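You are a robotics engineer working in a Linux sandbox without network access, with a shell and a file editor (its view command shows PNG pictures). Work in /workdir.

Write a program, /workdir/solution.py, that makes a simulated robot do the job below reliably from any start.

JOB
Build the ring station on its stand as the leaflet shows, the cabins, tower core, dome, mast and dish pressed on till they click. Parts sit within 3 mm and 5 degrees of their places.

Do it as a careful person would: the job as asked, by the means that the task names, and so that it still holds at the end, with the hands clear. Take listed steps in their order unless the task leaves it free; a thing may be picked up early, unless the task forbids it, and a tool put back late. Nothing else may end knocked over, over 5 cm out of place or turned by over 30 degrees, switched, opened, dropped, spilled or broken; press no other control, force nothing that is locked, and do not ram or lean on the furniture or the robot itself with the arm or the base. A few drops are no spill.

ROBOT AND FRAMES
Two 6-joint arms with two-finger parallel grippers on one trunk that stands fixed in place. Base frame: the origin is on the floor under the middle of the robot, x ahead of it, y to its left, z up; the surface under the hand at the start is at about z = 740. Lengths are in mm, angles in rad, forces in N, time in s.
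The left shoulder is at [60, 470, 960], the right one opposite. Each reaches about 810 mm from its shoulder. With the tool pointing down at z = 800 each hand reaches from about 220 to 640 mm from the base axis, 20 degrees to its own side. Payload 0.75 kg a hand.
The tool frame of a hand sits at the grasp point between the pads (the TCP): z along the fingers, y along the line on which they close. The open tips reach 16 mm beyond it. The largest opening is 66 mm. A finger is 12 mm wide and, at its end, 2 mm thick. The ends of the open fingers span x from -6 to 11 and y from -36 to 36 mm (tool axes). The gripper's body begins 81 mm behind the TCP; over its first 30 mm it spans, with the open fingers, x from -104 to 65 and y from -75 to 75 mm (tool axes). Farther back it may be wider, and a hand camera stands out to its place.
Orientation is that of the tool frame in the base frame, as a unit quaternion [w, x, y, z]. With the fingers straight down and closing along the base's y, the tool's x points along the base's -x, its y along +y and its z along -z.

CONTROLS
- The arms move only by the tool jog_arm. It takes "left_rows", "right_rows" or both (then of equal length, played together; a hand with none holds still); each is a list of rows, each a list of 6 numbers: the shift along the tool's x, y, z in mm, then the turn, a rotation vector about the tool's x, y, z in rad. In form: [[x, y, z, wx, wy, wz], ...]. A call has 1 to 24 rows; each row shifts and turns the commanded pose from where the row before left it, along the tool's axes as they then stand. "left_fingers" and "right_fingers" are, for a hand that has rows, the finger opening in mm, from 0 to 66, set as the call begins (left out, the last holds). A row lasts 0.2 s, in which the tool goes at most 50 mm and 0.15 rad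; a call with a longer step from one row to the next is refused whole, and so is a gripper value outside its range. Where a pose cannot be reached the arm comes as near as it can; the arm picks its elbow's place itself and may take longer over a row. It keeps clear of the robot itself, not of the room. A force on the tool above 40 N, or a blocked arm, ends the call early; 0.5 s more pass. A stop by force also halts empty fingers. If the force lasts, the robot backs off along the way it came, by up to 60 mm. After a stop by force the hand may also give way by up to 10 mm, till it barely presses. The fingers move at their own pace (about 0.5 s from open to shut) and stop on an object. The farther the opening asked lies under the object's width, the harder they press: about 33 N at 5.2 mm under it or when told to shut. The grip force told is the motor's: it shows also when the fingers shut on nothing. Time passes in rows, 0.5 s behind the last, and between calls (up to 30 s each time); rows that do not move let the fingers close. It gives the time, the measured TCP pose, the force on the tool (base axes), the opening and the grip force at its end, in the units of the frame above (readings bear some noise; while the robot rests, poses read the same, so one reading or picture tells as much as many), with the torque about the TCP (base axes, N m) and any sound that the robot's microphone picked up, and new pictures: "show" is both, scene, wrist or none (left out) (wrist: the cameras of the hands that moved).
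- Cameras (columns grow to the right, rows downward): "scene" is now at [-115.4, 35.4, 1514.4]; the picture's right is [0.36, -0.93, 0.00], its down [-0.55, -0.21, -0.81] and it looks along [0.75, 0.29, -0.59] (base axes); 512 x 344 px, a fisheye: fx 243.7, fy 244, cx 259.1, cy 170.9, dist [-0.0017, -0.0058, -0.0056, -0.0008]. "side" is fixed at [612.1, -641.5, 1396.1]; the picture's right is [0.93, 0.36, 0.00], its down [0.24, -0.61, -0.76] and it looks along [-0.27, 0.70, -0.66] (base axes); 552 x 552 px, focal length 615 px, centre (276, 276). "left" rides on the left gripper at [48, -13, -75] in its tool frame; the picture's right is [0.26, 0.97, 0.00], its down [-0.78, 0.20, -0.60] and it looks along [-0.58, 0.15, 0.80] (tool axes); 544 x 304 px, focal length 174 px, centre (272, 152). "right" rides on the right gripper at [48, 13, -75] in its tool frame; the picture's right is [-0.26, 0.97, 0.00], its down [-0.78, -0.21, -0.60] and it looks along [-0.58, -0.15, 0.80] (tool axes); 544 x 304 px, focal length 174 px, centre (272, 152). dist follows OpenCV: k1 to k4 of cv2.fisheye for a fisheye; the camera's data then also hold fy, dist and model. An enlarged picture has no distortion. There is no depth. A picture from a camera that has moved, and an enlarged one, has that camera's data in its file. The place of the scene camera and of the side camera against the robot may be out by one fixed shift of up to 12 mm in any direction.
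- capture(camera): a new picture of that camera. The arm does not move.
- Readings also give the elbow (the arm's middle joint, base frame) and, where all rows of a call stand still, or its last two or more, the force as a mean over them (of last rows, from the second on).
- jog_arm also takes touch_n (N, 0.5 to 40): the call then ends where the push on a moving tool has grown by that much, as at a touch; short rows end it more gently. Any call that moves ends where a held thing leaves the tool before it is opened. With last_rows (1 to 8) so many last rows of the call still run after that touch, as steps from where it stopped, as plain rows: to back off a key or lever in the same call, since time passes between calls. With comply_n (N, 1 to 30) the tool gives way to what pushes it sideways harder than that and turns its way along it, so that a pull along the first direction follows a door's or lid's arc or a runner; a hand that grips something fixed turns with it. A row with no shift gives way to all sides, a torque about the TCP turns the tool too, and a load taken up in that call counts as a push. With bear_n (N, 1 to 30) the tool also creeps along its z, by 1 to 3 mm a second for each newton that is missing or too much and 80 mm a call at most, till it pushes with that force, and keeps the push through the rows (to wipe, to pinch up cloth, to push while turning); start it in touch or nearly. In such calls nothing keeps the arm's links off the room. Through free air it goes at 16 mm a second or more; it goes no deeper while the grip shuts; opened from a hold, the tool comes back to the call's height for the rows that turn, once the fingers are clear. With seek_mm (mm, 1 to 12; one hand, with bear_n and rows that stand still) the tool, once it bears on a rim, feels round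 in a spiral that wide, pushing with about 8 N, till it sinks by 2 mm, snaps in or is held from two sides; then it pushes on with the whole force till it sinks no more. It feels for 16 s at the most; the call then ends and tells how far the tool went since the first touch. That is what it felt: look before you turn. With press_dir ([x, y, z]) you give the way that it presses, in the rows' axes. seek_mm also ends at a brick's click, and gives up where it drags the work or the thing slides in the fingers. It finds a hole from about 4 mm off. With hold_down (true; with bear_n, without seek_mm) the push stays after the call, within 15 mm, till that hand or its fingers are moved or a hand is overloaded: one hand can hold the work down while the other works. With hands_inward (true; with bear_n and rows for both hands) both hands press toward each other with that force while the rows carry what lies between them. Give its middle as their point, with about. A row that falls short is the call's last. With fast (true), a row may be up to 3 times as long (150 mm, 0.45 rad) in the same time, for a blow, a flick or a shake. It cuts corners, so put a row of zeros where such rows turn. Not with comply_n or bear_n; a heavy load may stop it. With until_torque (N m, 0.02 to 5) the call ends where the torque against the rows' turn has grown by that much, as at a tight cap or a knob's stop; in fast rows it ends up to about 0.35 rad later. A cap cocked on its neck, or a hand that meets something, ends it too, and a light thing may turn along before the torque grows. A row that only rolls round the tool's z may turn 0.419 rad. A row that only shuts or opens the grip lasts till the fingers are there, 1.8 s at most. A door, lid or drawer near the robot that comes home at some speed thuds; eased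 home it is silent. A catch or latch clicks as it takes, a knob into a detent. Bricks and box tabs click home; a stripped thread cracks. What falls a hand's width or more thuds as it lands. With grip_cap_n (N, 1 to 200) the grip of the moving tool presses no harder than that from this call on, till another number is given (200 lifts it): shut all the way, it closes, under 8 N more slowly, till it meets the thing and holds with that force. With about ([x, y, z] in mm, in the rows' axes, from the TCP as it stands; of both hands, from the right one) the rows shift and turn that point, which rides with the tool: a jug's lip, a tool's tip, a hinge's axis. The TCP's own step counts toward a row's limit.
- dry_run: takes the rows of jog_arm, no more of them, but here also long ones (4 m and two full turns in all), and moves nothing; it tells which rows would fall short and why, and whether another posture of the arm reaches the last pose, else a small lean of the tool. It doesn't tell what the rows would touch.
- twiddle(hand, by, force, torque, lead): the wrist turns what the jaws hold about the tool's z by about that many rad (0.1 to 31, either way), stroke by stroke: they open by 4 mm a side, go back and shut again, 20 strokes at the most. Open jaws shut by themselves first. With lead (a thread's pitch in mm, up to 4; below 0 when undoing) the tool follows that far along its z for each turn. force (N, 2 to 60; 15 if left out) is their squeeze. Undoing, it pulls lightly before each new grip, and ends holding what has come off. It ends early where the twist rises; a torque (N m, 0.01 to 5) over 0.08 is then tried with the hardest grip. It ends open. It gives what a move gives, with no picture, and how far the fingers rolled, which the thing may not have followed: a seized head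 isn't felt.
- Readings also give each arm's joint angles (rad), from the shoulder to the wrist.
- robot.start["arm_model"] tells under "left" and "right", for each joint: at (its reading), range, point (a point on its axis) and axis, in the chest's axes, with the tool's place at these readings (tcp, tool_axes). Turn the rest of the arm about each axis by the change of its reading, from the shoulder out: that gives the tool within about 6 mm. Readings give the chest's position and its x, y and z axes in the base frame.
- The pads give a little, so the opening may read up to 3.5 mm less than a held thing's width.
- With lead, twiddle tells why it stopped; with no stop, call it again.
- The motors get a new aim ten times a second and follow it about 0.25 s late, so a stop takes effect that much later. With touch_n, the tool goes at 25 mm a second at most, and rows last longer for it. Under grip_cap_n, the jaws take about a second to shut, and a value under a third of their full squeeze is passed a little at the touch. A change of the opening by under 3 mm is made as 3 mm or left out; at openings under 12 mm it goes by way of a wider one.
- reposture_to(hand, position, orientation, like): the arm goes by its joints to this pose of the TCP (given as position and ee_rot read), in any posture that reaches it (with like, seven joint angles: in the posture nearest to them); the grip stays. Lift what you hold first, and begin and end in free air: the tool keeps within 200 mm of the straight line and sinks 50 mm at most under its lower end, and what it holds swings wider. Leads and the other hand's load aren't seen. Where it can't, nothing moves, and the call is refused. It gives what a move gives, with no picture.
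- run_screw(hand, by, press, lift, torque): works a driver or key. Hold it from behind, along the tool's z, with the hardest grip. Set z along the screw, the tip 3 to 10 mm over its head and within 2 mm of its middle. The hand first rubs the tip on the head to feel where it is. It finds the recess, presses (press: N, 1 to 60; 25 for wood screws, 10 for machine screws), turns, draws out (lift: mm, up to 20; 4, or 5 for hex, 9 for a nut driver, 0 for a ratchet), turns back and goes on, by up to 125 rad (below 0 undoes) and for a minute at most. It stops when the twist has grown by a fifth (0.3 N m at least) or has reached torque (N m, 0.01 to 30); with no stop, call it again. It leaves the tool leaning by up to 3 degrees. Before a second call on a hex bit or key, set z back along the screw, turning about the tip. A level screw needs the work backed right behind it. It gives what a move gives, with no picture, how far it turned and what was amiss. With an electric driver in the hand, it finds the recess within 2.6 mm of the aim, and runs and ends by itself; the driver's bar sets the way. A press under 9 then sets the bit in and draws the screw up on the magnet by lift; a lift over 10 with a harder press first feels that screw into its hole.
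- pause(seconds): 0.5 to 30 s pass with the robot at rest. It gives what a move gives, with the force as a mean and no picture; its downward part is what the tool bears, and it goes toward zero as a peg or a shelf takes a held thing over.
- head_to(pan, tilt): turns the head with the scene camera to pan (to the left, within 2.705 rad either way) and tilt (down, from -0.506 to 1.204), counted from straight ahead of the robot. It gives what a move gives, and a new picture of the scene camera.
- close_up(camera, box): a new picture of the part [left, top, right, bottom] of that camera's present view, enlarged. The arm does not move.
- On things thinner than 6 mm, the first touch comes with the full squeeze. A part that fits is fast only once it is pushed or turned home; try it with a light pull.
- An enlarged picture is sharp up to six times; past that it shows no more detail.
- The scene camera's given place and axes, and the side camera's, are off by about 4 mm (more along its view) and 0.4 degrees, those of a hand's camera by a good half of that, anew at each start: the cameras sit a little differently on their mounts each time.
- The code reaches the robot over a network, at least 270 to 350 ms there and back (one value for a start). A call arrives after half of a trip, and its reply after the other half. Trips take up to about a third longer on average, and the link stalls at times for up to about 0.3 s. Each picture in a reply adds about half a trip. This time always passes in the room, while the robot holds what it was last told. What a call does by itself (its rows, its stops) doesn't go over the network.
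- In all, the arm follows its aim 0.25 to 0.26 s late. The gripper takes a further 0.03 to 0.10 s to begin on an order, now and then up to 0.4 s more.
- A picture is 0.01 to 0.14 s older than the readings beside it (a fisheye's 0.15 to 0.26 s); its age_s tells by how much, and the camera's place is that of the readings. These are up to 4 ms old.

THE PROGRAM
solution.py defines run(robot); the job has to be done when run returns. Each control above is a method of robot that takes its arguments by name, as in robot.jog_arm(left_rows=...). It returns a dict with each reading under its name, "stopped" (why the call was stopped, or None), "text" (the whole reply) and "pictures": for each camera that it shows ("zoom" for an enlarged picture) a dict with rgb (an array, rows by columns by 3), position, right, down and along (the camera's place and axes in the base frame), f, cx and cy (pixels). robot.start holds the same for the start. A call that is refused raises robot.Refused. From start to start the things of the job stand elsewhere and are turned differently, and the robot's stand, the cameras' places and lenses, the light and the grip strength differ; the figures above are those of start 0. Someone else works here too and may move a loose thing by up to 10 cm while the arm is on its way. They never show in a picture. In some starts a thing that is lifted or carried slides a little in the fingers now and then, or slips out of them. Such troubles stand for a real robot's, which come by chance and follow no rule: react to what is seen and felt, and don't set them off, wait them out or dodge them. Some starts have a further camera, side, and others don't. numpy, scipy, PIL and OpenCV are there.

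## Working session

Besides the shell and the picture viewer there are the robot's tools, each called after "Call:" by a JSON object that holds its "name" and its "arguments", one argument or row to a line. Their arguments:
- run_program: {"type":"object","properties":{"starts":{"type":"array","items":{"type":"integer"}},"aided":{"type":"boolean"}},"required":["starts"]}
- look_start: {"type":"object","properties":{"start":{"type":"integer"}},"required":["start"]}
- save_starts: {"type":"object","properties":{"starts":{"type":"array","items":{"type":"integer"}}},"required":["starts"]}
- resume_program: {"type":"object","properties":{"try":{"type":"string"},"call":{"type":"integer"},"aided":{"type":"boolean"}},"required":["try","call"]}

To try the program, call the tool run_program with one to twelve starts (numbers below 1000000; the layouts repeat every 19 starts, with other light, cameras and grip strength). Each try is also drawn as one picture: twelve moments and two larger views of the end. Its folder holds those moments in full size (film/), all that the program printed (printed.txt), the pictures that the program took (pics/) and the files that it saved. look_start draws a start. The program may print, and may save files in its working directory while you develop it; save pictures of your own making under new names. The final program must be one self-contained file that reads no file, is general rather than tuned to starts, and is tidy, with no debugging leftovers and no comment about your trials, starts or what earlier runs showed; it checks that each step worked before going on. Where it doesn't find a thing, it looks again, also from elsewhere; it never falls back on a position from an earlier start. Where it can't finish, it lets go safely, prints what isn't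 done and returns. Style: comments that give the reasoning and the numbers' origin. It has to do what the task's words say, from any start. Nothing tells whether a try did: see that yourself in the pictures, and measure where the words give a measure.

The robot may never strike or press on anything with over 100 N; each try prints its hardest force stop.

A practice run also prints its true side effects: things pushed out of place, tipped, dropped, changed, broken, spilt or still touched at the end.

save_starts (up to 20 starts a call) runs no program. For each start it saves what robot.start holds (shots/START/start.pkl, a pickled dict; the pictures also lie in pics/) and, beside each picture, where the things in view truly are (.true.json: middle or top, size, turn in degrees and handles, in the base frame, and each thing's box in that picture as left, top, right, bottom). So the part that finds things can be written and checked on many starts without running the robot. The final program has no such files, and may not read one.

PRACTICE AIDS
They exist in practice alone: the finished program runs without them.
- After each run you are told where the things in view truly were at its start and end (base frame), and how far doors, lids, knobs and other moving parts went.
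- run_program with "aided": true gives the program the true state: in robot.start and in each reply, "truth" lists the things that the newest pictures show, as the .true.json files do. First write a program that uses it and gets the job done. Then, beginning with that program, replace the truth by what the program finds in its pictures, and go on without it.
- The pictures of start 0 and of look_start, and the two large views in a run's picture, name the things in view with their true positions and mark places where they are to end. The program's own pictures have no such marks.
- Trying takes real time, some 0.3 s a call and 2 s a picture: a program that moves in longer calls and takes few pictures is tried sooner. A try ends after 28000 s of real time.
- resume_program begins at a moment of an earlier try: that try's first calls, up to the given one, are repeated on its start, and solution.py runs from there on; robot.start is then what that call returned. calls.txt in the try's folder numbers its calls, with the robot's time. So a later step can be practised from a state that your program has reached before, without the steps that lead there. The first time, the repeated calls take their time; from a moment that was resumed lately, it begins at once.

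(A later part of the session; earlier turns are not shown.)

```bash
cd /workdir && cat src/e_scene.py
```

```text
from d_arm import *
from scipy.spatial import cKDTree

# ---------------------------------------------------------------------------------------------
# What is on the table, as the head camera finds it
# ---------------------------------------------------------------------------------------------

TABLE = 740.
TRAY_FLOOR = 5.
NEAR_TILES = [(x, y) for x in (350, 640) for y in (270, -60, -390)]
ALL_TILES = NEAR_TILES + [(x, y) for x in (350, 640) for y in (590, -710)] + [(870, 400), (870, -450)]


class Kind:
    """What all parts of one kind share. A part's frame has its origin under it and z up as built.

    rests are the ways it can lie, the usual one first. symmetry counts the turns about z after which
    it looks the same. pinches are the places to hold it by: (middle, closing line, width, how far the
    fingertips reach past the middle, cost)."""

    def __init__(self, name, paint, count, rests, symmetry, pinches=()):
        self.name, self.paint, self.count, self.symmetry, self.pinches = name, paint, count, symmetry, pinches
        self.shape, self.sketch = SHAPES[name], SKETCHES[name]
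        self.skin = self.shape.skin(2 if count else 10 if name == 'leaflet' else 3)
        self.tree = cKDTree(self.skin)
        self.middle, self.half = (self.skin.min(0) + self.skin.max(0)) / 2, np.ptp(self.skin, axis=0) / 2
        self.radius = norm(self.skin - self.middle, axis=1).max()
        self.spins = np.array([about_z(2 * PI * k / symmetry) for k in range(symmetry)])
        self.rests = []
        for R in rests:
            T = R @ shift(*-self.middle)
            self.rests.append(shift(0, 0, -carry(T, self.skin)[:, 2].min()) @ T)

    def lying(self, T):
        """Which rest the pose T is nearest to, and all poses that look like T and lie in that way."""
        poses, ups = T @ self.spins, np.array([R[2, :3] for R in self.rests])
        if self.symmetry == ROUND:       # a round part's x axis is put where the rests have it
            poses = T @ about_z(np.arctan2(-T[2, 1], -T[2, 0])) @ self.spins
        alike = poses[:, 2, :3] @ ups.T
        k = alike.max(0).argmax()
        return k, poses if abs(ups[k][2]) > .99 else poses[[alike[:, k].argmax()]]


FLAT, OVER = pose(), about_x(PI)
ROUND = 24      # a round part counts as having this many equal headings
ACROSS, ALONG = (0, 1, 0), (1, 0, 0)
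KINDS = {k.name: k for k in [
    Kind('stand', GREY, 0, [FLAT], 2),
    Kind('ring_tray', SLATE, 0, [FLAT], 1),
    Kind('tower_tray', SLATE, 0, [FLAT], 1),
    Kind('leaflet', 0, 0, [FLAT], 1),
    Kind('cabin', ORANGE, 4, [FLAT, about_x(PI / 2), OVER, about_y(PI / 2)], 2,
         [((0, 0, 10), ACROSS, 19.7, 6, 0), ((0, 0, 10), ALONG, 41.5, 6, .5)]),
    Kind('segment', WHITE, 4, [FLAT, OVER], 1,
         [((80.6 * np.cos(a) - 80, 80.6 * np.sin(a), 4.75), (np.cos(a), np.sin(a), 0), 17, 3.5, 4 * a * a)
          for a in rad([0, 10, -10, 20, -20, 29, -29])]),
    Kind('deck', BLUE, 1, [FLAT, OVER], ROUND, [((0, 0, 5), ACROSS, 50, 3.5, 0)]),
    Kind('dish', YELLOW, 1, [FLAT, OVER, about_y(rad(52))], ROUND, [((0, 0, 16), ACROSS, 36, 5, 0)]),
    Kind('mast', RED, 1, [about_y(rad(96))], ROUND, [((0, 0, 22), ACROSS, 9.6, 3.5, 0), ((0, 0, 27), ACROSS, 9.6, 3.5, .5)]),
    Kind('dome', WHITE, 1, [FLAT, about_y(rad(100)), OVER], ROUND, [((0, 0, 6), ACROSS, 34, 4.5, 0)]),
    Kind('panel', NAVY, 2, [FLAT, about_x(PI / 2)], 2,
         [((0, 0, 66), ACROSS, 4, 6, 0), ((0, 0, 66), ALONG, 32, 5, .7), ((0, 0, 50), ALONG, 32, 5, 1)]),
    Kind('core', GREY, 1, [about_y(PI / 2), FLAT], ROUND, [((0, 0, 24), ACROSS, 28, 7, 0), ((0, 0, 38), ACROSS, 28, 5, 1)])]}


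class Thing:
    def __init__(self, kind, T, merit=1.):
        self.kind, self.T, self.merit = kind, T, merit
        self.failed = []        # the hands and grasps that didn't hold it

    @property
    def trouble(self):
        return len(self.failed)

    def failures(self, arm, grasp):
        """The added cost of trying again what has failed before."""
        return sum(1 + 3 * (a is arm and norm(apart(g.G, grasp.G) * (1, 1, 1, 20, 20, 20)) < 8) for a, g in self.failed)

    @property
    def centre(self):
        return carry(self.T, self.kind.middle)

    def points(self):
        return carry(self.T, self.kind.skin)

    def overlaps(self, other):
        if norm(self.centre - other.centre) > self.kind.radius + other.kind.radius:
            return False
        return (other.kind.tree.query(carry(inv(other.T), self.points()))[0] < 3).mean() > .12


class Scene:
    """The stand, the trays, the leaflet, the loose parts and the parts built so far."""

    def __init__(self, robot):
        self.robot = robot
        self.stand, self.trays, self.leaflet = None, [], None
        self.loose, self.built = [], []        # a built part's T is in the stand's frame
        self.station = SHAPES['stand']
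        self.head = None
        self.slip = np.zeros(3)                # the head camera's true place less its stated one

    def add_built(self, kind, T):
        self.built.append(Thing(kind, T))
        self.station = self.station + kind.shape.at(T)

    def floor(self, P):
        """The height of the table or tray under these points."""
        P = np.asarray(P)
        z = np.full(P.shape[:-1], TABLE)
        for tray in self.trays:
            inside = (np.abs(carry(inv(tray.T), P)[..., :2]) < tray.kind.half[:2]).all(-1)
            z = np.where(inside, TABLE + TRAY_FLOOR, z)
        return z

    def photograph(self, spots):
        """A sharp view from the head, pieced together from enlargements round these spots on the table."""
        if self.head is None:
            self.head = View(self.robot.head_to(pan=-.05, tilt=.9)['pictures']['scene'])
        tiles = []
        for x, y in spots:
            C = carry(inv(self.head.camera), (x, y, TABLE))
            off = np.hypot(*C[:2])
            u, v = self.head.c + self.head.f * np.arctan2(off, C[2]) * C[:2] / off      # the fisheye's projection
            tiles.append(self.robot.close_up(camera='scene', box=[u - 52, v - 52, u + 52, v + 52])['pictures']['zoom'])
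        view = mosaic(tiles)
        return view.variant(shift(*self.slip) @ view.camera)

    def correct_slip(self, d):
        """The head camera has turned out to stand d from where it was taken to, and so has all that it saw."""
        self.slip = self.slip + d
        for thing in [self.stand, self.leaflet] + self.trays + self.loose:
            if thing:
                thing.T = shift(*d) @ thing.T

    def drop_on_floor(self, view, T, kind, height):
        """T slid along the line of sight until the part's middle is at that height."""
        centre = carry(T, kind.middle)
        return shift(*view.on_level(view.project(centre), height) - centre) @ T

    def find_large(self, view, kind, shape, spots, headings, reach):
        """The stand, a tray or the leaflet: the best match near any of the spots."""
        tries = []
        for spot in spots:
            piece = view.around(carry(shift(*spot), kind.middle), kind.radius + reach)
            tries += [(*sweep(shape, shift(*spot) @ about_z(a), piece, reach), piece) for a in headings]
        fits = []
        for _, T, piece in sorted(tries, key=lambda t: -t[0])[:4]:
            T = self.drop_on_floor(view, T, kind, TABLE + kind.middle[2])
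            fits.append(Fit(shape, [piece], T, doubt(T, (15, 15, 6 if self.stand is None else 1), (.3, .3, 4))))
        return max(fits, key=lambda f: f.score)

    def find_stand(self, view):
        """Its black foot is the darkest large patch on the table."""
        dark = -cv2.blur(np.log(view.rgb[::4, ::4].max(2).astype(np.float32) + 10), (22, 18))
        P = view.on_level(np.stack(np.meshgrid(np.arange(dark.shape[1]), np.arange(dark.shape[0])), -1) * 4, TABLE)
        dark -= cv2.blur(dark, (50, 50)) + 9 * ((P[..., 0] < 300) | (P[..., 0] > 720) | (np.abs(P[..., 1] + 60) > 400))
        spots = []
        for _ in range(3):
            spots.append(P.reshape(-1, 3)[dark.argmax()])
            dark[norm(P - spots[-1], axis=-1) < 80] = -99
        fit = self.find_large(view, KINDS['stand'], self.station, spots, np.arange(0, 2 * PI if self.built else PI, rad(6)), 45)
        if fit.match < .5:
            raise Trouble('the stand is not to be seen')
        return fit.T

    def first_survey(self):
        view = self.photograph(NEAR_TILES)
        T = self.find_stand(view)
        # The stand's size in the picture tells how far the camera is off along its line of sight.
        along = unit(T[:3, 3] - view.camera[:3, 3])
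        self.slip = along * (TABLE - T[2, 3]) / along[2]
        view = view.variant(shift(*self.slip) @ view.camera)
        self.stand = Thing(KINDS['stand'], level(shift(*self.slip) @ T))
        y = T[1, 3]
        for name, spots in (('ring_tray', [(450, y + 250)]), ('tower_tray', [(450, y - 240)]), ('leaflet', [(660, y - 120), (660, y + 30)])):
            fit = self.find_large(view, KINDS[name], SHAPES[name], [(*s, TABLE) for s in spots], rad(np.arange(-16, 17, 2.5)), 140)
            if fit.match > .4:
                thing = Thing(KINDS[name], level(fit.T))
                if name == 'leaflet':
                    self.leaflet = thing
                else:
                    self.trays.append(thing)
        self.find_parts(view)

    def judge(self, view, kind, T, cov):
        """Fits a part near T. Its merit, up to 1, tells how well its edges and its colour are borne out."""
        piece = view.around(carry(T, kind.middle), kind.radius + 15)
        fit = Fit(kind.sketch, [piece], T, cov, first=1)
        mask = cv2.erode(piece.silhouette(kind.sketch, fit.T), np.ones((2, 2))) > 0
        filled = piece.likeness(kind.paint)[mask].mean() if mask.any() else 0
        return Thing(kind, fit.T, (fit.match + fit.rim) / 2 * min(1, .25 + 1.5 * filled) * fit.count / (fit.count + 3))

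    def seeds(self, view, kind, count):
        """The pixels round which most edges of the kind's colour lie that no known thing explains."""
        free = np.ones((view.h, view.w), np.uint8)
        for shape, T in self.solids() + [(SHAPES['leaflet'], self.leaflet.T @ shift(0, 0, 6))] * bool(self.leaflet):
            free[view.silhouette(shape, T) > 0] = 0
        for tray in self.trays:
            for u in Contour(tray.kind.shape, tray.T, view, 3000).u:
                cv2.circle(free, (round(u[0]), round(u[1])), 3, 0, -1)
        edges = view.once('edges', lambda: norm(np.dstack(view.slopes(1.)), axis=2))
        heat = edges ** 2 / (edges ** 2 + .04 ** 2) * view.likeness(kind.paint) * cv2.erode(free, np.ones((5, 5)))
        heat = cv2.GaussianBlur(heat.astype(np.float32), (0, 0), 8)[::4, ::4].copy()
        P = view.on_level(np.stack(np.meshgrid(np.arange(heat.shape[1]), np.arange(heat.shape[0])), -1) * 4, TABLE)
        heat[(P[..., 0] < 240) | (np.hypot(P[..., 0] - 60, np.abs(P[..., 1]) - 470) > 780) | (np.abs(P[..., 1]) > 750)] = 0
        out = []
        while len(out) < count and heat.max() > .015:
            v, u = np.unravel_index(heat.argmax(), heat.shape)
            out.append((4 * u, 4 * v))
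            cv2.circle(heat, (int(u), int(v)), int(3 + kind.radius / 7), 0, -1)
        return out

    def candidates(self, view, kind, seed, rests):
        """The best fits of a part that lies, in one of these ways, at about that pixel."""
        tries, reach = [], 12 + kind.radius * .6
        for rest in rests:
            height = carry(rest, kind.middle)[2]
            spot = view.on_level(seed, TABLE + TRAY_FLOOR + height) - height * UP
            piece = view.around(spot + height * UP, kind.radius + reach)
            same = kind.symmetry if abs(rest[2, 2]) > .99 else 1
            for a in np.arange(0, 2 * PI / same - .01, rad(10 if kind.radius > 40 else 15)):
                tries.append((*sweep(kind.sketch, shift(*spot) @ about_z(a) @ rest, piece, reach), height))
        out = []
        for score, T, height in sorted(tries, key=lambda t: -t[0])[:4 * len(rests) + 8 * (kind.count == 1)]:
            T = self.drop_on_floor(view, T, kind, self.floor(carry(T, kind.middle)) + height)
            out.append(self.judge(view, kind, T, doubt(T, (8, 8, 2), (5, 5, 12))))
        return out

    def find_parts(self, view):
        """Confirms the loose parts where they were, then searches for all that are unaccounted for.

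        Clear matches in the usual way of lying are taken first, so that they can't be mistaken for others."""
        view = view.variant(cover=[(self.station, self.stand.T)] + [(t.kind.shape, t.T) for t in self.trays])
        again = [self.judge(view, t.kind, t.T, doubt(t.T, (3, 3, 1), 3)) for t in self.loose]
        self.loose = [new for new, old in zip(again, self.loose) if new.merit > .6 and norm(new.centre - old.centre) < 10]
        for most_rests, least_merit in ((1, .5), (4, .4)):
            for kind in KINDS.values():
                found = []
                for seed in self.seeds(view, kind, 2 + 3 * self.missing(kind)) if self.missing(kind) else ():
                    found += self.candidates(view, kind, seed, kind.rests[:most_rests])
                for thing in sorted(found, key=lambda t: -t.merit):
                    if thing.merit > least_merit and self.missing(kind) and not any(map(thing.overlaps, self.loose)):
                        self.loose.append(thing)

    def stand_seen(self):
        """The stand's pose as the head camera has it now."""
        view = self.photograph([self.stand.T[:2, 3] + (25, 0)])
        fit = Fit(self.station, [view], self.stand.T, doubt(self.stand.T, (4, 4, .5), (.2, .2, 2)))
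        return level(fit.T if fit.match > .55 else self.find_stand(self.photograph(NEAR_TILES)))

    def survey(self, tiles=NEAR_TILES):
        view = self.photograph(tiles)
        fit = Fit(self.station, [view.around(self.stand.centre, 170)], self.stand.T, doubt(self.stand.T, (4, 4, .5), (.2, .2, 2)))
        if fit.match < .55 or norm(fit.T[:2, 3] - self.stand.T[:2, 3]) > 5:
            self.move_stand(self.find_stand(view))
        self.find_parts(view)

    def move_stand(self, T):
        """The stand looks the same after half a turn; of the two, the pose nearer the last one is kept."""
        self.stand.T = level(T @ about_z(PI * (T[:3, 0] @ self.stand.T[:3, 0] < 0)))

    def missing(self, kind):
        return kind.count - sum(t.kind is kind for t in self.loose + self.built)

    def solids(self):
        return [(self.station, self.stand.T)] + [(t.kind.shape, t.T) for t in self.loose]


def level(T):
    """T set flat on the table."""
    return shift(T[0, 3], T[1, 3], TABLE) @ about_z(np.arctan2(T[1, 0], T[0, 0]))
```

```bash
cd /workdir && cat src/f_plan.py
```

```text
from e_scene import *

# ---------------------------------------------------------------------------------------------
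# Planning: which hand takes which part how, so that it can also put it in its place
# ---------------------------------------------------------------------------------------------

# The hand in the tool's frame. A finger's sections: z, x from and to, y from and to (outward from its pad).
FINGER = np.array([[-81, -19, 19, 8, 28], [-58, -19, 25, 8, 29], [-48, -19, 23, 8, 29], [-37, -19.5, 19.5, 4.9, 24.2],
                   [15.6, -2, 9, 0, 2.6]])
# Its body, wrist, camera housing and camera, each as its least and its greatest corner.
BOXES = np.array([[(-36, -75, -111), (36, 75, -81)], [(-42, -50, -230), (42, 50, -111)],
                  [(-106, -24, -135), (-36, 24, -88)], [(36, -27, -105), (66, 27, -68)]], float)
CORNERS = np.array([[(b[i, 0], b[j, 1], b[k, 2]) for i in (0, 1) for j in (0, 1) for k in (0, 1)] for b in BOXES]).reshape(-1, 3)
BODY_ROOM = 5.      # the body keeps this much more room than the fingertips, being farther from where the camera aims
PLAY = 4.           # room between each open finger and the part


def hand_gap(P, narrow, wide):
    """About how far the nearest of the points (tool frame) is from the hand, while it opens from narrow to wide."""
    gap = 50.
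    x, y, z = P[(np.abs(P[:, 0]) < 50) & (P[:, 2] > -81) & (P[:, 2] < 60)].T
    if len(x):
        x0, x1, y0, y1 = (np.interp(z, FINGER[:, 0], FINGER[:, k]) for k in range(1, 5))
        gap = np.max([x0 - x, x - x1, y0 + narrow / 2 - np.abs(y), np.abs(y) - y1 - wide / 2, z - 15.6], 0).min()
    P = P[P[:, 2] < -30]
    for low, high in BOXES if len(P) else ():
        gap = min(gap, np.maximum(low - P, P - high).max(1).min() - BODY_ROOM)
    return gap


def tightness(gap, least=-1.):
    return np.inf if gap < least else max(0, 2.5 - gap) ** 2 / 2


class Space:
    """Everything that a hand or a carried part could run into, as points."""

    def __init__(self, scene, without=None):
        self.scene = scene
        fixed = [t.points() for t in [scene.stand, scene.leaflet] + scene.trays + scene.loose if t and t is not without]
        P = np.concatenate(fixed + [carry(scene.stand.T, t.points()) for t in scene.built if t is not without])
        self.P = P[P[:, 2] > TABLE + TRAY_FLOOR + 1.5]
        self.tree = cKDTree(self.P)
        self.coarse = self.P[np.unique(np.round(self.P / 8), axis=0, return_index=True)[1]]

    def gap(self, T, narrow, wide, fine=True):
        """The room round a hand at T: to things, and to the table or tray under it."""
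        near = self.P[np.abs(self.P - T[:3, 3]).max(1) < 70] if fine else self.P[:0]
        gap = hand_gap(carry(inv(T), np.r_[near, self.coarse]), narrow, wide)
        tips = carry(T, [(x, y, 15.6) for x in (-2, 9) for y in (-wide / 2 - 2, wide / 2 + 2)])
        body = carry(T, CORNERS)
        return min(gap, (tips[:, 2] - self.scene.floor(tips)).min() + 1.5, body[:, 2].min() - TABLE - TRAY_FLOOR - BODY_ROOM)

    def part_gap(self, kind, T):
        return self.tree.query(carry(T, kind.skin[::5]), distance_upper_bound=40)[0].min()

    def cost(self, T, grasp, least=-1.):
        """What it costs to have the hand come down to T and go up again, open round a part."""
        gap = np.inf
        for lift in (0, 12, 35):
            gap = min(gap, self.gap(shift(0, 0, lift) @ T, grasp.width + 1, grasp.opening))
            if gap < least:
                break
        return tightness(gap, least)


class Grasp:
    """G is the tool's pose in the part's frame.

    A skewed grasp comes in turned about the vertical, and the closing fingers swing the part round."""

    def __init__(self, G, width, cost, skew=np.eye(4), slack=0.):
        self.G, self.width, self.cost = G, width, cost
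        self.skew, self.opening = skew, min(width + 2 * PLAY + slack, 66)

    def skewed(self, up, a):
        about = shift(*carry(self.G, TIP))
        return Grasp(self.G, self.width, self.cost + 2 + 10 * a * a, about @ pose(turn(a * up)) @ inv(about), 25 * abs(a))


@lru_cache(None)
def grasps(kind, rest):
    """The ways to hold a part that lies so: each level pinch, either way round, leaning about the closing line."""
    R, out = kind.rests[rest], []
    up = R[2, :3]
    for middle, line, width, depth, cost in kind.pinches:
        if abs(up @ line) > .2:
            continue
        for y in (np.array(line, float), -np.array(line, float)):
            z = -unit(up - (up @ y) * y)
            for lean in rad(np.arange(-91, 92, 7)):
                G = pose(np.c_[np.cross(y, z), y, z], middle) @ about_y(lean) @ shift(*depth * UP - TIP)
                # The fingertips' lower corner stays a millimetre above the floor.
                lift = max(0, 1.2 - carry(R @ G, [(-1.1, 0, 15.6), (8.4, 0, 15.6)])[:, 2].min())
                G = shift(*lift * up) @ G
                clear = carry(R @ G, CORNERS)[:, 2].min() > BODY_ROOM + 2
                if clear and lift < depth - .3 and hand_gap(carry(inv(G), kind.skin), width + 2 * PLAY, 66) > 0:
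                    out.append(Grasp(G, width, cost + (lean / .8) ** 2 + 2 * (lift / depth) ** 2))
    return out


class Choices:
    """One hand's poses for each grasp (rows) of a part at each of some poses (columns), with their costs.

    Reach is costed for all at once. Room is slow to reckon, so it is added only where a plan would use it."""

    def __init__(self, arm, space, grasps, poses, least=-1., above=0., picking=False):
        self.arm, self.space, self.grasps, self.poses, self.least = arm, space, grasps, poses, least
        self.tools = poses @ np.reshape([g.skew @ g.G if picking else g.G for g in grasps], (-1, 1, 4, 4))
        strain = np.maximum(arm.strain(self.tools), arm.strain(shift(0, 0, above) @ self.tools)) if above else arm.strain(self.tools)
        self.costs = strain + .5 * np.arccos(np.clip(-self.tools[..., 2, 2], -1, 1)) ** 2
        if picking:      # a hand that is already over the part had better not turn far
            near = norm(arm.tool()[:3, 3] - poses[0][:3, 3]) < 200
            self.costs += (1.5 if near else .1) * np.abs(arm.joints_for(self.tools) - arm.q)[..., 3:].max(-1)
        self.known = np.zeros(self.costs.shape, bool)

    def confirm(self, b, k):
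        """True if that cost was final already."""
        if self.known[b, k]:
            return True
        self.known[b, k] = True
        self.costs[b, k] += self.space.cost(self.tools[b, k], self.grasps[b], self.least)
        return False

    def best(self):
        """The final cost and the column of each grasp's best pose."""
        for b, row in enumerate(self.costs):
            while np.isfinite(row.min()) and not self.confirm(b, row.argmin()):
                pass
        return self.costs.min(1), self.costs.argmin(1)


class Plan:
    """arm takes thing, which lies at source, by grasp and brings it to target: into its place, or else onto the table."""

    def __init__(self, cost, arm, thing, grasp, source, target, place):
        self.cost, self.arm, self.thing, self.grasp = cost, arm, thing, grasp
        self.source, self.target, self.place = source, target, place


class Planner:
    RELAY = 5.      # the cost of setting a part down and taking it anew

    def __init__(self, scene, arms):
        self.scene, self.arms = scene, arms

    def picks(self, arm, thing, space):
        """The grasps by which that hand can take the thing, with their costs and the thing's pose for each."""
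        rest, poses = thing.kind.lying(thing.T)
        options = grasps(thing.kind, rest)
        costs, k = Choices(arm, space, options, poses, picking=True).best()
        if min(costs, default=0) > 6 and len(poses) < ROUND:
            options = options + [g.skewed(poses[0][2, :3], a) for g in options for a in (-.6, -.3, .3, .6)]
            costs, k = Choices(arm, space, options, poses, picking=True).best()
        costs = costs + [g.cost + thing.failures(arm, g) for g in options]
        return [(costs[b], options[b], poses[k[b]]) for b in np.argsort(costs) if np.isfinite(costs[b])]

    def fittings(self, arm, kind, options, places, space):
        """For each grasp: the cost of its best way into one of the places, the part's pose there, and the place."""
        poses = np.concatenate([self.scene.stand.T @ place @ kind.spins for place in places])
        costs, k = Choices(arm, space, options, poses, least=.5, above=30).best()
        return [(cost, poses[i], places[i // kind.symmetry]) for cost, i in zip(costs, k)]

    def direct(self, thing, places, arms):
        space, plans = Space(self.scene, thing), []
        for arm in arms:
            picks = self.picks(arm, thing, space)
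            if picks:
                ends = self.fittings(arm, thing.kind, [p[1] for p in picks], places, space)
                plans += [Plan(a + b, arm, thing, grasp, source, target, place)
                          for (a, grasp, source), (b, target, place) in zip(picks, ends)]
        return min(plans, key=lambda p: p.cost, default=None)

    def spots(self, kind, rest, space):
        """Poses on bare table or tray, between the arms, where a part has room to be set down."""
        out = []
        for x in np.arange(310, 580, 30):
            for y in np.arange(-330, 271, 30):
                if space.tree.query((x, y, TABLE + 10))[0] > 22:
                    for a in np.arange(24) * PI / 12:
                        out.append(shift(x, y, self.scene.floor((x, y, 0))) @ about_z(a) @ kind.rests[rest])
        return np.array(out)

    def by_relay(self, thing, places, arms, held=None):
        """The first half of the best way that sets the thing down once, for the other hand or another grasp."""
        kind, space, best = thing.kind, Space(self.scene, thing), None
        firsts = [(arm, held or self.picks(arm, thing, space)[:40]) for arm in arms]
        for rest in RELAY_RESTS.get(kind.name, (0,)):
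            spots = self.spots(kind, rest, space)
            same = kind.symmetry if abs(kind.rests[rest][2, 2]) > .99 else 1
            halves = [[], []]
            for arm, picks in firsts:
                if picks:
                    halves[0].append((Choices(arm, space, [p[1] for p in picks], spots, 1.), np.array([p[0] for p in picks]), picks))
            for arm in self.arms:
                options = grasps(kind, rest)
                costs = np.array([f[0] + g.cost for f, g in zip(self.fittings(arm, kind, options, places, space), options)])
                keep = [b for b in np.argsort(costs)[:25] if np.isfinite(costs[b])]
                if keep:
                    halves[1].append((Choices(arm, space, [options[b] for b in keep], spots, 1.), costs[keep], None))
            if not all(halves):
                continue
            crowding = np.full(len(spots) // same, np.nan)
            members = np.arange(len(spots)).reshape(-1, same, 24 // same).transpose(0, 2, 1).reshape(-1, same)
            for _ in range(1500):
                totals = [np.array([(c.costs + extra[:, None]).min(0) for c, extra, _ in half]) for half in halves]
                total = sum(t.min(0)[members].min(1) for t in totals) + np.nan_to_num(crowding, nan=0, posinf=np.inf)
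                n = total.argmin()
                if not total[n] < (best.cost - self.RELAY if best else np.inf):
                    break
                if np.isnan(crowding[n]):
                    for m in np.argsort(total)[:40]:
                        crowding[m] = tightness(space.part_gap(kind, spots[members[m, 0]]) / 6, 1)
                    continue
                chosen = []
                for half, t in zip(halves, totals):
                    h, i = np.unravel_index(t[:, members[n]].argmin(), (len(half), same))
                    choices, extra, picks = half[h]
                    chosen.append((choices, (choices.costs[:, members[n, i]] + extra).argmin(), members[n, i], picks))
                if all([choices.confirm(b, k) for choices, b, k, _ in chosen]):
                    choices, b, k, picks = chosen[0]
                    best = Plan(total[n] + self.RELAY, choices.arm, thing, picks[b][1], picks[b][2], spots[k], None)
                    break
        return best

    def plan(self, things, places, arms=None):
        """The cheapest next move for any of the things, or None."""
        def cheapest(plans):
            return min((p for p in plans if p and np.isfinite(p.cost)), key=lambda p: p.cost, default=None)
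        best = cheapest(self.direct(t, places, arms or self.arms) for t in things)
        for thing in sorted(things, key=lambda t: t.trouble):
            if best is None or best.place is not None and best.cost > self.RELAY + 3:
                best = cheapest([best, self.by_relay(thing, places, arms or self.arms)])
                if best:
                    break
        return best


RELAY_RESTS = {'core': (1,), 'panel': (1,), 'cabin': (0, 1)}     # the rests that a part is set down in, if not its first

# The leaflet's steps: each kind with its places in the stand's frame.
STEPS = [('segment', [about_z(PI / 4 + k * PI / 2) @ shift(80, 0, 48) for k in range(4)]),
         ('cabin', [about_z(k * PI / 2) @ shift(80, 0, 58) @ about_z(PI / 2) for k in range(4)]),
         ('core', [shift(0, 0, 48)]),
         ('deck', [shift(0, 0, 92)]),
         ('dome', [shift(0, 0, 102)]),
         ('mast', [shift(0, 0, 116.5)]),
         ('dish', [shift(0, 0, 151.5)]),
         ('panel', [shift(48, 0, 48), shift(-48, 0, 48)])]
```

```bash
cd /workdir && cat src/g_job.py src/h_build.py; cat dev/devrun.py dev/fake.py solution.py lg.py
```

```text
from f_plan import *

# ---------------------------------------------------------------------------------------------
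# Moving about, and calibrating the arms
# ---------------------------------------------------------------------------------------------

PARKED = {'left': shift(200, 520, 1100) @ DOWN, 'right': shift(200, -560, 1100) @ DOWN}     # out of the head's view


def say(*words):
    pass


class Held:
    """A part in a hand: thing.T is stale, and P is the part's pose in the tool's frame."""

    def __init__(self, thing, grasp):
        self.thing, self.kind, self.width, self.P = thing, thing.kind, grasp.width, inv(grasp.G)


class Workplace:
    def __init__(self, robot):
        self.robot, self.scene = robot, Scene(robot)
        self.arms = [Arm(robot, 'left'), Arm(robot, 'right')]
        self.sightings, self.stand_poses = [], []

    def skyline(self):
        """The height that clears the station and the upright panels, wherever they may have been moved to."""
        return TABLE + max(85, self.scene.station.ends[..., 2].max()) + 15

    def lowest(self, arm, T):
        P = np.r_[CORNERS, [TIP + (0, y, 0) for y in (-arm.opening / 2, arm.opening / 2)]]
        if arm.held:
            P = np.r_[P, carry(arm.held.P, arm.held.kind.skin[::10])]
        return carry(T, P)[:, 2].min()

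    def travel(self, arm, T, opening=None):
        """Up over the skyline, across and down to T, going higher if the leaflet is in the way."""
        for other in self.arms:
            if other is not arm and T is not PARKED[arm.name]:
                self.park(other)
        ends, arm.parked = (arm.tool(), T), False
        space = Space(self.scene) if self.scene.stand else None
        step = apart(*ends)
        near = int(norm(step[:3]) < 60 and norm(step[3:]) < .3)
        for height in (0,) * near + tuple(self.skyline() + np.array([0, 25, 50, 80, 120, 170])):
            high = [arm.joints_for(arm.within_reach(shift(0, 0, max(0, height - self.lowest(arm, E))) @ E)) for E in ends]
            way = [arm.tool(q) for q in np.linspace(*high, 12)]
            if height and min(self.lowest(arm, W) for W in way) < self.skyline() - 12:
                continue
            gaps = [space.gap(W, 0, 66, False) for W in way] if space else [50]
            if min(gaps) >= min(20, gaps[0] - 2, gaps[-1] - 2):
                break
        arm.follow([high[0], high[1], arm.joints_for(arm.within_reach(T))], opening=opening)

    def park(self, arm):
        if not arm.parked:
            self.travel(arm, PARKED[arm.name])
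            arm.parked = True

    def clear_view(self):
        for arm in self.arms:
            self.park(arm)

    def viewpoints(self, arm, count):
        """Poses from which to look at the stand, chosen one by one to tell most about the joints' offsets."""
        dice, space, stand = np.random.default_rng(1), Space(self.scene), self.scene.stand.T
        sight = arm.eye[:3, :3] @ unit(np.array([0, -.4, 1]))        # above the fingers in the picture
        tools = []
        for _ in range(2500):
            R = turn(np.r_[dice.uniform(-.8, .8, 2), 0]) @ (about_z(dice.uniform(-PI, PI)) @ DOWN)[:3, :3]
            T = pose(R, stand[:3, 3] + 45 * UP - R @ (arm.eye[:3, 3] + sight * dice.uniform(190, 330)))
            if (R @ sight)[2] < -.55 and len(tools) < 120 and arm.strain(T) < 2:
                if self.lowest(arm, T) > self.skyline() + 25 and space.gap(T, 0, 66, False) > 35:
                    tools.append(T)
        gains = []
        for T in tools:
            q, S = arm.joints_for(T), inv(T) @ stand
            moved = [inv(arm.tool(q + d[:6]) @ shift(*d[6:9])) @ stand @ shift(*d[9:11], 0) @ about_z(d[11]) for d in np.eye(12) * 1e-4]
            J = np.array([apart(S, M) for M in moved]).T * 1e4
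            far = norm(S[:3, 3]) / 200
            gains.append(J.T @ inv(doubt_from(stand, T, .4, .2) + doubt(stand, .3 * far ** 2, .15 * far)) @ J)
        known, chosen = np.diag(np.r_[OFFSET_SIZE, 8, 8, .02] ** -2), []
        for _ in range(min(count, len(tools))):
            k = max(set(range(len(tools))) - set(chosen), key=lambda k: np.linalg.slogdet(known + gains[k])[1])
            known = known + gains[k]
            chosen.append(k)
        route, q = [], arm.q
        while chosen:
            k = min(chosen, key=lambda k: np.abs(arm.joints_for(tools[k]) - q).max())
            chosen.remove(k)
            route.append(tools[k])
            q = arm.joints_for(tools[k])
        return route

    def solve_offsets(self):
        """Least squares over all sightings: each arm's offsets, the head camera's slip, and the stand's poses."""
        def stands(x):
            return [shift(*x[18:20] + d[:2], 0) @ T @ about_z(d[2]) for T, d in zip(self.stand_poses, x[20:].reshape(-1, 3))]

        def misfit(x):
            for arm, part in zip(self.arms, x[:18].reshape(2, 9)):
                arm.offset, arm.reach = part[:6], part[6:]
            poses = stands(x)
            return np.concatenate([x / size] + [weight @ apart(S, inv(arm.tool(q)) @ poses[k]) for arm, q, S, weight, k in self.sightings])
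        size = np.r_[OFFSET_SIZE, OFFSET_SIZE, 10, 10, np.tile([1.5, 1.5, .01], len(self.stand_poses))]
        x = least_squares(misfit, np.zeros(len(size)), x_scale=size, loss='soft_l1', f_scale=2).x
        r = misfit(x)[len(x):]
        self.scene.correct_slip(np.r_[x[18:20] - self.head_shift, 0])
        self.head_shift, self.scene.stand.T = x[18:20], stands(x)[-1]
        return np.sqrt(np.mean(r ** 2)) if len(r) else 0

    head_shift = np.zeros(2)

    def calibrate(self, arm):
        """Looks at the stand from several sides. If it was moved meanwhile, the views are taken anew."""
        scene = self.scene
        for attempt in range(4):
            before, first = scene.stand_seen(), len(self.sightings)
            self.stand_poses.append(shift(*-self.head_shift, 0) @ before)
            scene.stand.T = before
            for T in self.viewpoints(arm, 7):
                self.travel(arm, T, 66)
                if arm.eye is arm.eye_read:
                    arm.find_eye()
                rough = len(self.sightings) - first < 2
                view = arm.look(scene.stand.points(), 1.7 if rough else 1.2)
                cov = doubt_from(scene.stand.T, view.tool, *((8, 3) if rough else (3, 1.5))) + doubt(scene.stand.T, 3, 1)
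                fit = locate(scene.station, view, scene.stand.T, cov, 55 if rough else 25, rad([-8, -4, 0, 4, 8] if rough else [-3, 0, 3]))
                fit = Fit(scene.station, [view], fit.T, cov)
                say('calibrate', arm.name, 'match %.2f' % fit.match, apart(scene.stand.T, fit.T) * (1, 1, 1, 57, 57, 57))
                if fit.match > .55:
                    weight = np.linalg.cholesky(inv(4 * fit.cov + doubt_from(fit.T, view.tool, .4, .2))).T
                    self.sightings.append((arm, view.q, inv(view.tool) @ fit.T, weight, len(self.stand_poses) - 1))
                    misfit = self.solve_offsets()
            self.park(arm)
            moved = apart(shift(*self.head_shift, 0) @ self.stand_poses[-1], scene.stand_seen())
            say('stand moved', moved, 'misfit', misfit, np.degrees(arm.offset), arm.reach, scene.slip, arm.eye[:3, 3] - arm.eye_read[:3, 3])
            if norm(moved[:2]) < 4 and len(self.sightings) - first >= 4:
                return
            del self.sightings[first:]
            self.solve_offsets()
        raise Trouble(f'the {arm.name} arm could not be calibrated')


# The expected size of the six joints' offsets (rad) and of the hand's own shift (mm).
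OFFSET_SIZE = np.r_[rad([1.5, 1, 1, 3, 2.5, 2.5]), 1.5, 1.5, 2.5]
from g_job import *

# ---------------------------------------------------------------------------------------------
# Taking parts and fitting them
# ---------------------------------------------------------------------------------------------

# How far above its place each kind first meets its pegs or its hole.
ENTRY = dict(segment=19, cabin=9, core=14, deck=19, dome=9, mast=9, dish=7, panel=12)
CLICKING = ('cabin', 'core', 'dome', 'mast', 'dish')


def ball(centre, radius):
    return centre + radius * np.r_[EYE, -EYE]


class Builder(Workplace):
    def __init__(self, robot):
        super().__init__(robot)
        self.planner = Planner(self.scene, self.arms)

    def others(self, thing):
        return [(self.scene.station, self.scene.stand.T)] + [(t.kind.shape, t.T) for t in self.scene.trays + self.scene.loose
                                                              if t is not thing and norm(t.centre - thing.centre) < t.kind.radius + 110]

    def inspect(self, arm, thing):
        """Finds a loose part exactly with the hand's camera; False if it is not about where it was seen."""
        kind = thing.kind
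        view = arm.look(np.r_[thing.points(), ball(thing.centre, kind.radius * .6 + 12)], 1.25).variant(cover=self.others(thing))
        cov = doubt(thing.T, (4, 4, 2), (6, 6, 8))
        fit = locate(kind.shape, view, thing.T, cov, 10, rad([-10, 0, 10]))
        fit = Fit(kind.shape, [view], fit.T, cov)
        say('inspect', kind.name, 'match %.2f rim %.2f' % (fit.match, fit.rim), carry(fit.T, kind.middle) - thing.centre, 'tilt %.1f' % np.degrees(angle(fit.T[:3, 2], UP)), show=(view, [(kind.shape, fit.T)]))
        if fit.match < .5:
            return False
        thing.T = fit.T
        return True

    def look_pose(self, arm, T, space):
        """Backed off from a grasp, so that the part shows above the fingers in the picture."""
        for lift in (0, 20, 40, 70, 110):
            L = arm.within_reach(shift(0, 0, lift) @ T @ shift(0, 0, -75))
            if space.gap(L, 0, 66, False) > 15 and self.lowest(arm, L) > TABLE + 45:
                break
        return L

    def pick(self, plan, places):
        """Looks at the part, plans again with what shows, and takes it. Gives the plan that was used."""
        arm, thing = plan.arm, plan.thing
        for _ in range(3):
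            planned = plan.source @ plan.grasp.skew @ plan.grasp.G
            self.travel(arm, self.look_pose(arm, planned, Space(self.scene)), 66)
            if not self.inspect(arm, thing):
                self.scene.loose.remove(thing)
                raise Trouble(f'the {thing.kind.name} is not where it was')
            plan = self.planner.plan([thing], places, [arm])
            if plan is None:
                raise Trouble(f'no way to take the {thing.kind.name}')
            T = plan.source @ plan.grasp.skew @ plan.grasp.G
            change = apart(planned, T)
            if norm(change[:3]) < 25 and norm(change[3:]) < .5:
                break
        grasp = plan.grasp
        say('pick', arm.name, thing.kind.name, 'cost %.1f' % plan.cost, 'lean %.0f' % np.degrees(angle(T[:3, 2], -UP)), 'width', grasp.width, carry(T, TIP))
        arm.line(arm.within_reach(shift(0, 0, 24) @ T), 20, opening=grasp.opening)
        arm.settle(shift(0, 0, 18) @ T, TIP, (.8, .8, 3, .02, .02, .02))
        arm.line(shift(0, 0, 1.5) @ T, 6)
        arm.settle(T, TIP, (.7, .7, .6, .02, .02, .02), 3)
        say('at grasp', arm.miss(T, TIP) * (1, 1, 1, 57, 57, 57))
        arm.grip(0)
        say('gripped', arm.opening, arm.reply[arm.name + '_gripper_force'])
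        if not -4 < arm.opening - grasp.width < 2.5:
            thing.failed.append((arm, grasp))
            self.let_go(arm, grasp.opening)
            raise Trouble(f'the {thing.kind.name} was not caught')
        self.scene.loose.remove(thing)
        arm.held = Held(thing, grasp)
        arm.held.P = inv(arm.tool()) @ plan.source @ grasp.skew
        arm.rise(35, 10)
        return plan

    def let_go(self, arm, opening, lift=40):
        arm.grip(opening)
        arm.held = None
        arm.rise(lift, 12)

    def still_held(self, arm):
        if arm.opening < arm.held.width - 4 or arm.opening < 1:
            name, arm.held = arm.held.kind.name, None
            raise Trouble(f'the {name} slipped out')

    def see_held(self, arm, view, mm, degrees):
        """Measures how the part sits in the fingers. The pads leave it little freedom but to slide and swing between them."""
        held = arm.held
        cov = doubt(held.P, (mm, .4, mm), (min(degrees, 1.5), degrees, min(degrees, 1.5)))
        inside = view.variant(arm.eye)
        fit = Fit(held.kind.shape, [inside], held.P, cov)
        say('held', 'match %.2f' % fit.match, doubt(held.P, 1, 57)[0, 0] * np.kron(np.eye(2), held.P[:3, :3]) @ apart(held.P, fit.T) * (1, 1, 1, 57, 57, 57), 'sd', np.sqrt(np.diag(fit.cov)) * (1, 1, 1, 57, 57, 57))
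        if fit.match > .4:
            held.P = fit.T
        return fit

    def see_station(self, arm, view, T, mm, degrees):
        cover = [(arm.held.kind.shape, view.tool @ arm.held.P)] if arm.held else []
        cov = doubt(T, (mm, mm, .7), (.15, .15, degrees)) + doubt_from(T, view.tool, .6, .25)
        fit = Fit(self.scene.station, [view.variant(cover=cover)], T, cov)
        say('station', 'match %.2f n %d' % (fit.match, fit.count), apart(T, fit.T) * (1, 1, 1, 57, 57, 57), show=(view.variant(cover=cover), [(self.scene.station, fit.T)]) if not cover else (view, [(self.scene.station, fit.T)] + cover))
        return fit

    def fit_in(self, arm, plan):
        """Brings the held part over its place, lines it up by sight, and lowers it onto its pegs."""
        scene, held, kind = self.scene, arm.held, arm.held.kind
        entry = ENTRY[kind.name]
        place = inv(scene.stand.T) @ plan.target        # the place, at the heading that suits the hand

        def tool_at(stand, height):
            return stand @ shift(0, 0, height) @ place @ inv(held.P)
        high = max(entry + 25, self.skyline() - 15 - carry(plan.target, kind.skin)[:, 2].min())
        self.travel(arm, tool_at(scene.stand.T, high))
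        self.still_held(arm)
        self.see_held(arm, arm.look(carry(arm.tool() @ held.P, kind.skin), 1.4), 2.5, 4)
        view = arm.look(scene.stand.points(), 1.1)
        fit = self.see_station(arm, view, scene.stand.T, 3, 1.5)
        if fit.match < .5:
            raise Trouble('the stand is not where it was')
        stand = fit.T
        scene.stand.T = level(stand)
        arm.line(tool_at(stand, entry + 9), 12)
        for height in (4, 2.5, 2.5, 2.5):
            foot = held.P[:3, 3]
            arm.settle(tool_at(stand, entry + height), foot, (.25, .25, 1, .008, .008, .3 / min(kind.radius, 50)))
            self.still_held(arm)
            view = arm.look(np.r_[carry(arm.tool() @ held.P, kind.skin), ball(carry(stand @ place, entry * UP), 30)], 1.15)
            self.see_held(arm, view, 1, 1.5)
            stand = self.see_station(arm, view, stand, 1, .7).T
            miss = arm.miss(tool_at(stand, entry + height), held.P[:3, 3])
            say('miss', miss * (1, 1, 1, 57, 57, 57))
            if norm(miss[:2]) < .45 and norm(miss[3:5]) < .02 and (kind.symmetry == ROUND or abs(miss[5]) * kind.radius < .6):
                break
        for height in (entry - 3, 1.5):
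            arm.line(tool_at(stand, height), 2.5)
            say('lowered', height, arm.miss(tool_at(stand, height), held.P[:3, 3]) * (1, 1, 1, 57, 57, 57), arm.force)
        if kind.name in CLICKING:
            for force in (10, 20, 30):
                arm.jog([[0] * 6] * 8, bear_n=force, press_dir=(arm.tool()[:3, :3].T @ -UP).tolist())
                arm.lose_aim()
                say('pressed', force, arm.miss(tool_at(stand, 0), held.P[:3, 3]) * (1, 1, 1, 57, 57, 57), arm.force)
                if 'click' in arm.reply['text']:
                    break
        else:
            arm.line(tool_at(stand, -.5), 2.5)
            say('lowered', arm.miss(tool_at(stand, 0), held.P[:3, 3]) * (1, 1, 1, 57, 57, 57), arm.force)
        self.let_go(arm, min(held.width + 2 * PLAY, 66), 45)
        view = arm.look(np.r_[carry(stand @ place, kind.skin), ball(carry(stand @ place, kind.middle), 45)], 1.2)
        stand = self.see_station(arm, view.variant(cover=[(kind.shape, stand @ place)]), stand, 2, 1).T
        fit = Fit(kind.shape, [view.variant(cover=[(scene.station, stand)])], stand @ place, doubt(stand @ place, (1.5, 1.5, 5), 3))
        say('placed', kind.name, 'match %.2f' % fit.match, apart(stand @ place, fit.T) * (1, 1, 1, 57, 57, 57), show=(view, [(kind.shape, fit.T)]))
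        scene.stand.T = level(stand)
        scene.add_built(kind, plan.place)

    def set_down(self, arm, target):
        held = arm.held
        self.travel(arm, shift(0, 0, 30) @ target @ inv(held.P))
        self.still_held(arm)
        self.see_held(arm, arm.look(carry(arm.tool() @ held.P, held.kind.skin), 1.4), 2.5, 4)
        T = target @ inv(held.P)
        arm.line(shift(0, 0, 8) @ T, 8)
        arm.settle(shift(0, 0, 5) @ T, held.P[:3, 3], (2, 2, 1.5, .015, .015, .05), 2)
        arm.line(shift(0, 0, -.5) @ T, 3)
        held.thing.T = arm.tool() @ held.P
        self.scene.loose.append(held.thing)
        self.let_go(arm, min(held.width + 2 * PLAY, 66))

    def open_places(self, name, places):
        return [p for p in places if not any(t.kind.name == name and norm(t.T[:3, 3] - p[:3, 3]) < 10 for t in self.scene.built)]

    def prepare(self):
        self.clear_view()
        self.scene.first_survey()
        for arm in self.arms:
            self.calibrate(arm)

    def build(self):
        for name, places in STEPS:
            troubles = 0
            while self.open_places(name, places) and troubles < 3:
                try:
                    self.checkpoint(name)
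                    free = self.open_places(name, places)
                    plan = self.planner.plan([t for t in self.scene.loose if t.kind.name == name], free)
                    if plan is None:
                        raise Trouble(f'no way to fit the {name}')
                    plan = self.pick(plan, free)
                    if plan.place is None:
                        self.set_down(plan.arm, plan.target)
                    else:
                        self.fit_in(plan.arm, plan)
                except Trouble as trouble:
                    say('TROUBLE', trouble)
                    troubles += 1
                    if any(arm.held for arm in self.arms):
                        return
                    self.clear_view()
                    self.scene.survey()

    def checkpoint(self, name):
        pass
"""dev only: runs the Builder with logging, overlays and checkpoints"""
from dv import *
import h_build, g_job, traceback, glob, copyreg
from h_build import *
from rec import Rec
class Stop(Exception): pass
copyreg.pickle(Kind,lambda k:(kind_of,(k.name,)))
def kind_of(n): return KINDS[n]
def run(robot,stop=None,resume=None,hook=None):
    R=Rec(robot);os.makedirs('dbg',exist_ok=True)
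    def say(*a,show=None):
        R.say(*a)
        if show:
            v,items=show
            cv2.imwrite('dbg/%04d_%s.jpg'%(R.n,a[0]),draw(v,items,2),[1,88])
            w=v.variant();w.kept={};pickle.dump((w,items),open('dbg/%04d_%s.pkl'%(R.n,a[0]),'wb')) if KEEP else None
    h_build.say=g_job.say=say
    def wire(b,r):
        b.robot=b.scene.robot=r
        for a in b.arms: a.robot=r
    def checkpoint(b,name):
        wire(b,None);pickle.dump(b,open('ck%d.pkl'%R.n,'wb'));wire(b,R);R.say('== checkpoint',name,len(b.scene.built),'cpu %.0f'%time.process_time())
        if stop and stop(b,name): raise Stop
    Builder.checkpoint=checkpoint
    try:
        if resume:
            b=pickle.load(open(resume,'rb'));wire(b,R);R.n=int(resume.split('ck')[-1][:-4])
            b.scene.station=SHAPES['stand']+join(t.kind.shape.at(t.T) for t in b.scene.built)
        else:
            b=Builder(R);b.prepare()
        if hook: hook(b,R)
        else: b.build()
    except Stop: pass
    except Exception: R.say(traceback.format_exc());print(traceback.format_exc()[-600:])
    R.say('end cpu %.0f'%time.process_time())
KEEP=True
"""dev only: a crude stand-in for the robot that catches Python errors. No physics; Fit is replaced by the identity."""
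from dv import *
import devrun, h_build, g_job, e_scene, c_vis, d_arm
from h_build import *
from t_plan import scene, FR
class F:
    Refused=ValueError
    def __init__(s):
        s.start=FR.start;s.A={n:Arm(FR,n) for n in('left','right')};s.T={n:a.forward(a.q) for n,a in s.A.items()};s.o=dict(left=66,right=66);s.t=0;s.b=None
    def rep(s):
        r=dict(stopped=None,text='click',time_s=s.t)
        for n,a in s.A.items():
            q=a.inverse(s.T[n]);q=q+a.lag(q).mean(0)
            r.update({n+'_joint angles':np.insert(q,2,0),n+'_position':a.forward(q)[:3,3],n+'_opening':s.o[n],n+'_wrist_force':[0,0,0],n+'_wrist_torque':[0,0,0],n+'_gripper_force':0})
        return r
    def jog_arm(s,**k):
        for n in s.A:
            rows=k.get(n+'_rows',[]);assert len(rows)<=24
            for row in rows:
                assert norm(row[:3])<=50 and norm(row[3:])<=.15,row
                s.T[n]=nudge(s.T[n],row);s.t+=.2
            if n+'_fingers' in k: s.o[n]=k[n+'_fingers'] or s.o[n]-2*PLAY
        s.t+=.85;return s.rep()
    def reposture_to(s,hand,position,orientation,like):
        s.T[hand]=pose(Rotation.from_quat(np.roll(orientation,-1)).as_matrix(),position);s.t+=1.05;return s.rep()
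    def pause(s,seconds): return s.rep()
    def close_up(s,camera,box):
        a=s.A[camera];q=a.inverse(s.T[camera]);C=a.forward(q+a.lag(q).mean(0))@a.eye_read;s.t+=.5;k=544/(box[2]-box[0])
        return dict(pictures=dict(zoom=dict(rgb=np.zeros((304,544,3),np.uint8),f=174*k,cx=(272-box[0])*k,cy=(152-box[1])*k,right=C[:3,0],down=C[:3,1],along=C[:3,2],position=C[:3,3])),text='')
def init(self,shape,views,prior,cov,start=None,first=0):
    self.T,self.cov,self.match,self.rim,self.count,self.score=prior,cov/100,.9,.9,200,1
Fit.__init__=init;c_vis.sweep=lambda shape,T,view,reach:(1,T)
def survey(self,*a): pass
st=int(sys.argv[1])
def first(self):
    s=scene(st);self.stand,self.leaflet,self.trays,self.loose=s.stand,s.leaflet,s.trays,s.loose
Scene.first_survey=first;Scene.survey=survey;Scene.stand_seen=lambda s:s.stand.T
os.system('rm -rf /tmp/fake;mkdir /tmp/fake');sc=scene(st);scene=lambda st:sc;os.chdir('/tmp/fake');devrun.KEEP=False;devrun.draw=lambda *a:np.zeros((2,2,3),np.uint8)
devrun.run(F(),stop=lambda b,n:len(b.scene.built)>=int(sys.argv[2]))
import sys; sys.path[:0]=['/workdir/src','/workdir/dev']
import devrun
def run(robot):
    devrun.run(robot)
import sys,re
"""lg.py run from to [regex]"""
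d,a,b=sys.argv[1],int(sys.argv[2]),int(sys.argv[3]);pat=sys.argv[4] if len(sys.argv)>4 else '.'
import glob
for l in open(glob.glob('/workdir/runs/'+d+'*')[0]+'/log.txt'):
    m=re.match(r'\s*([\d.]+) #(\d+) (.*)',l)
    if not m:
        if re.search(pat,l): print(l.rstrip()[:200])
        continue
    n,t=int(m[2]),m[3]
    if not a<=n<=b: continue
    if t.startswith('   >'):
        t=re.sub(r"\{.*\}","",t);t=re.sub(r"stops so far: \d+, the hardest at \d+ N( / )?","",t)
        if len(t.split())<=2: continue
    t=re.sub(r' +',' ',t).replace('[ ','[').replace(' ]',']');t=re.sub(r' sd \[.*','',t)
    if re.search(pat,t): print(n,t[:230])
```

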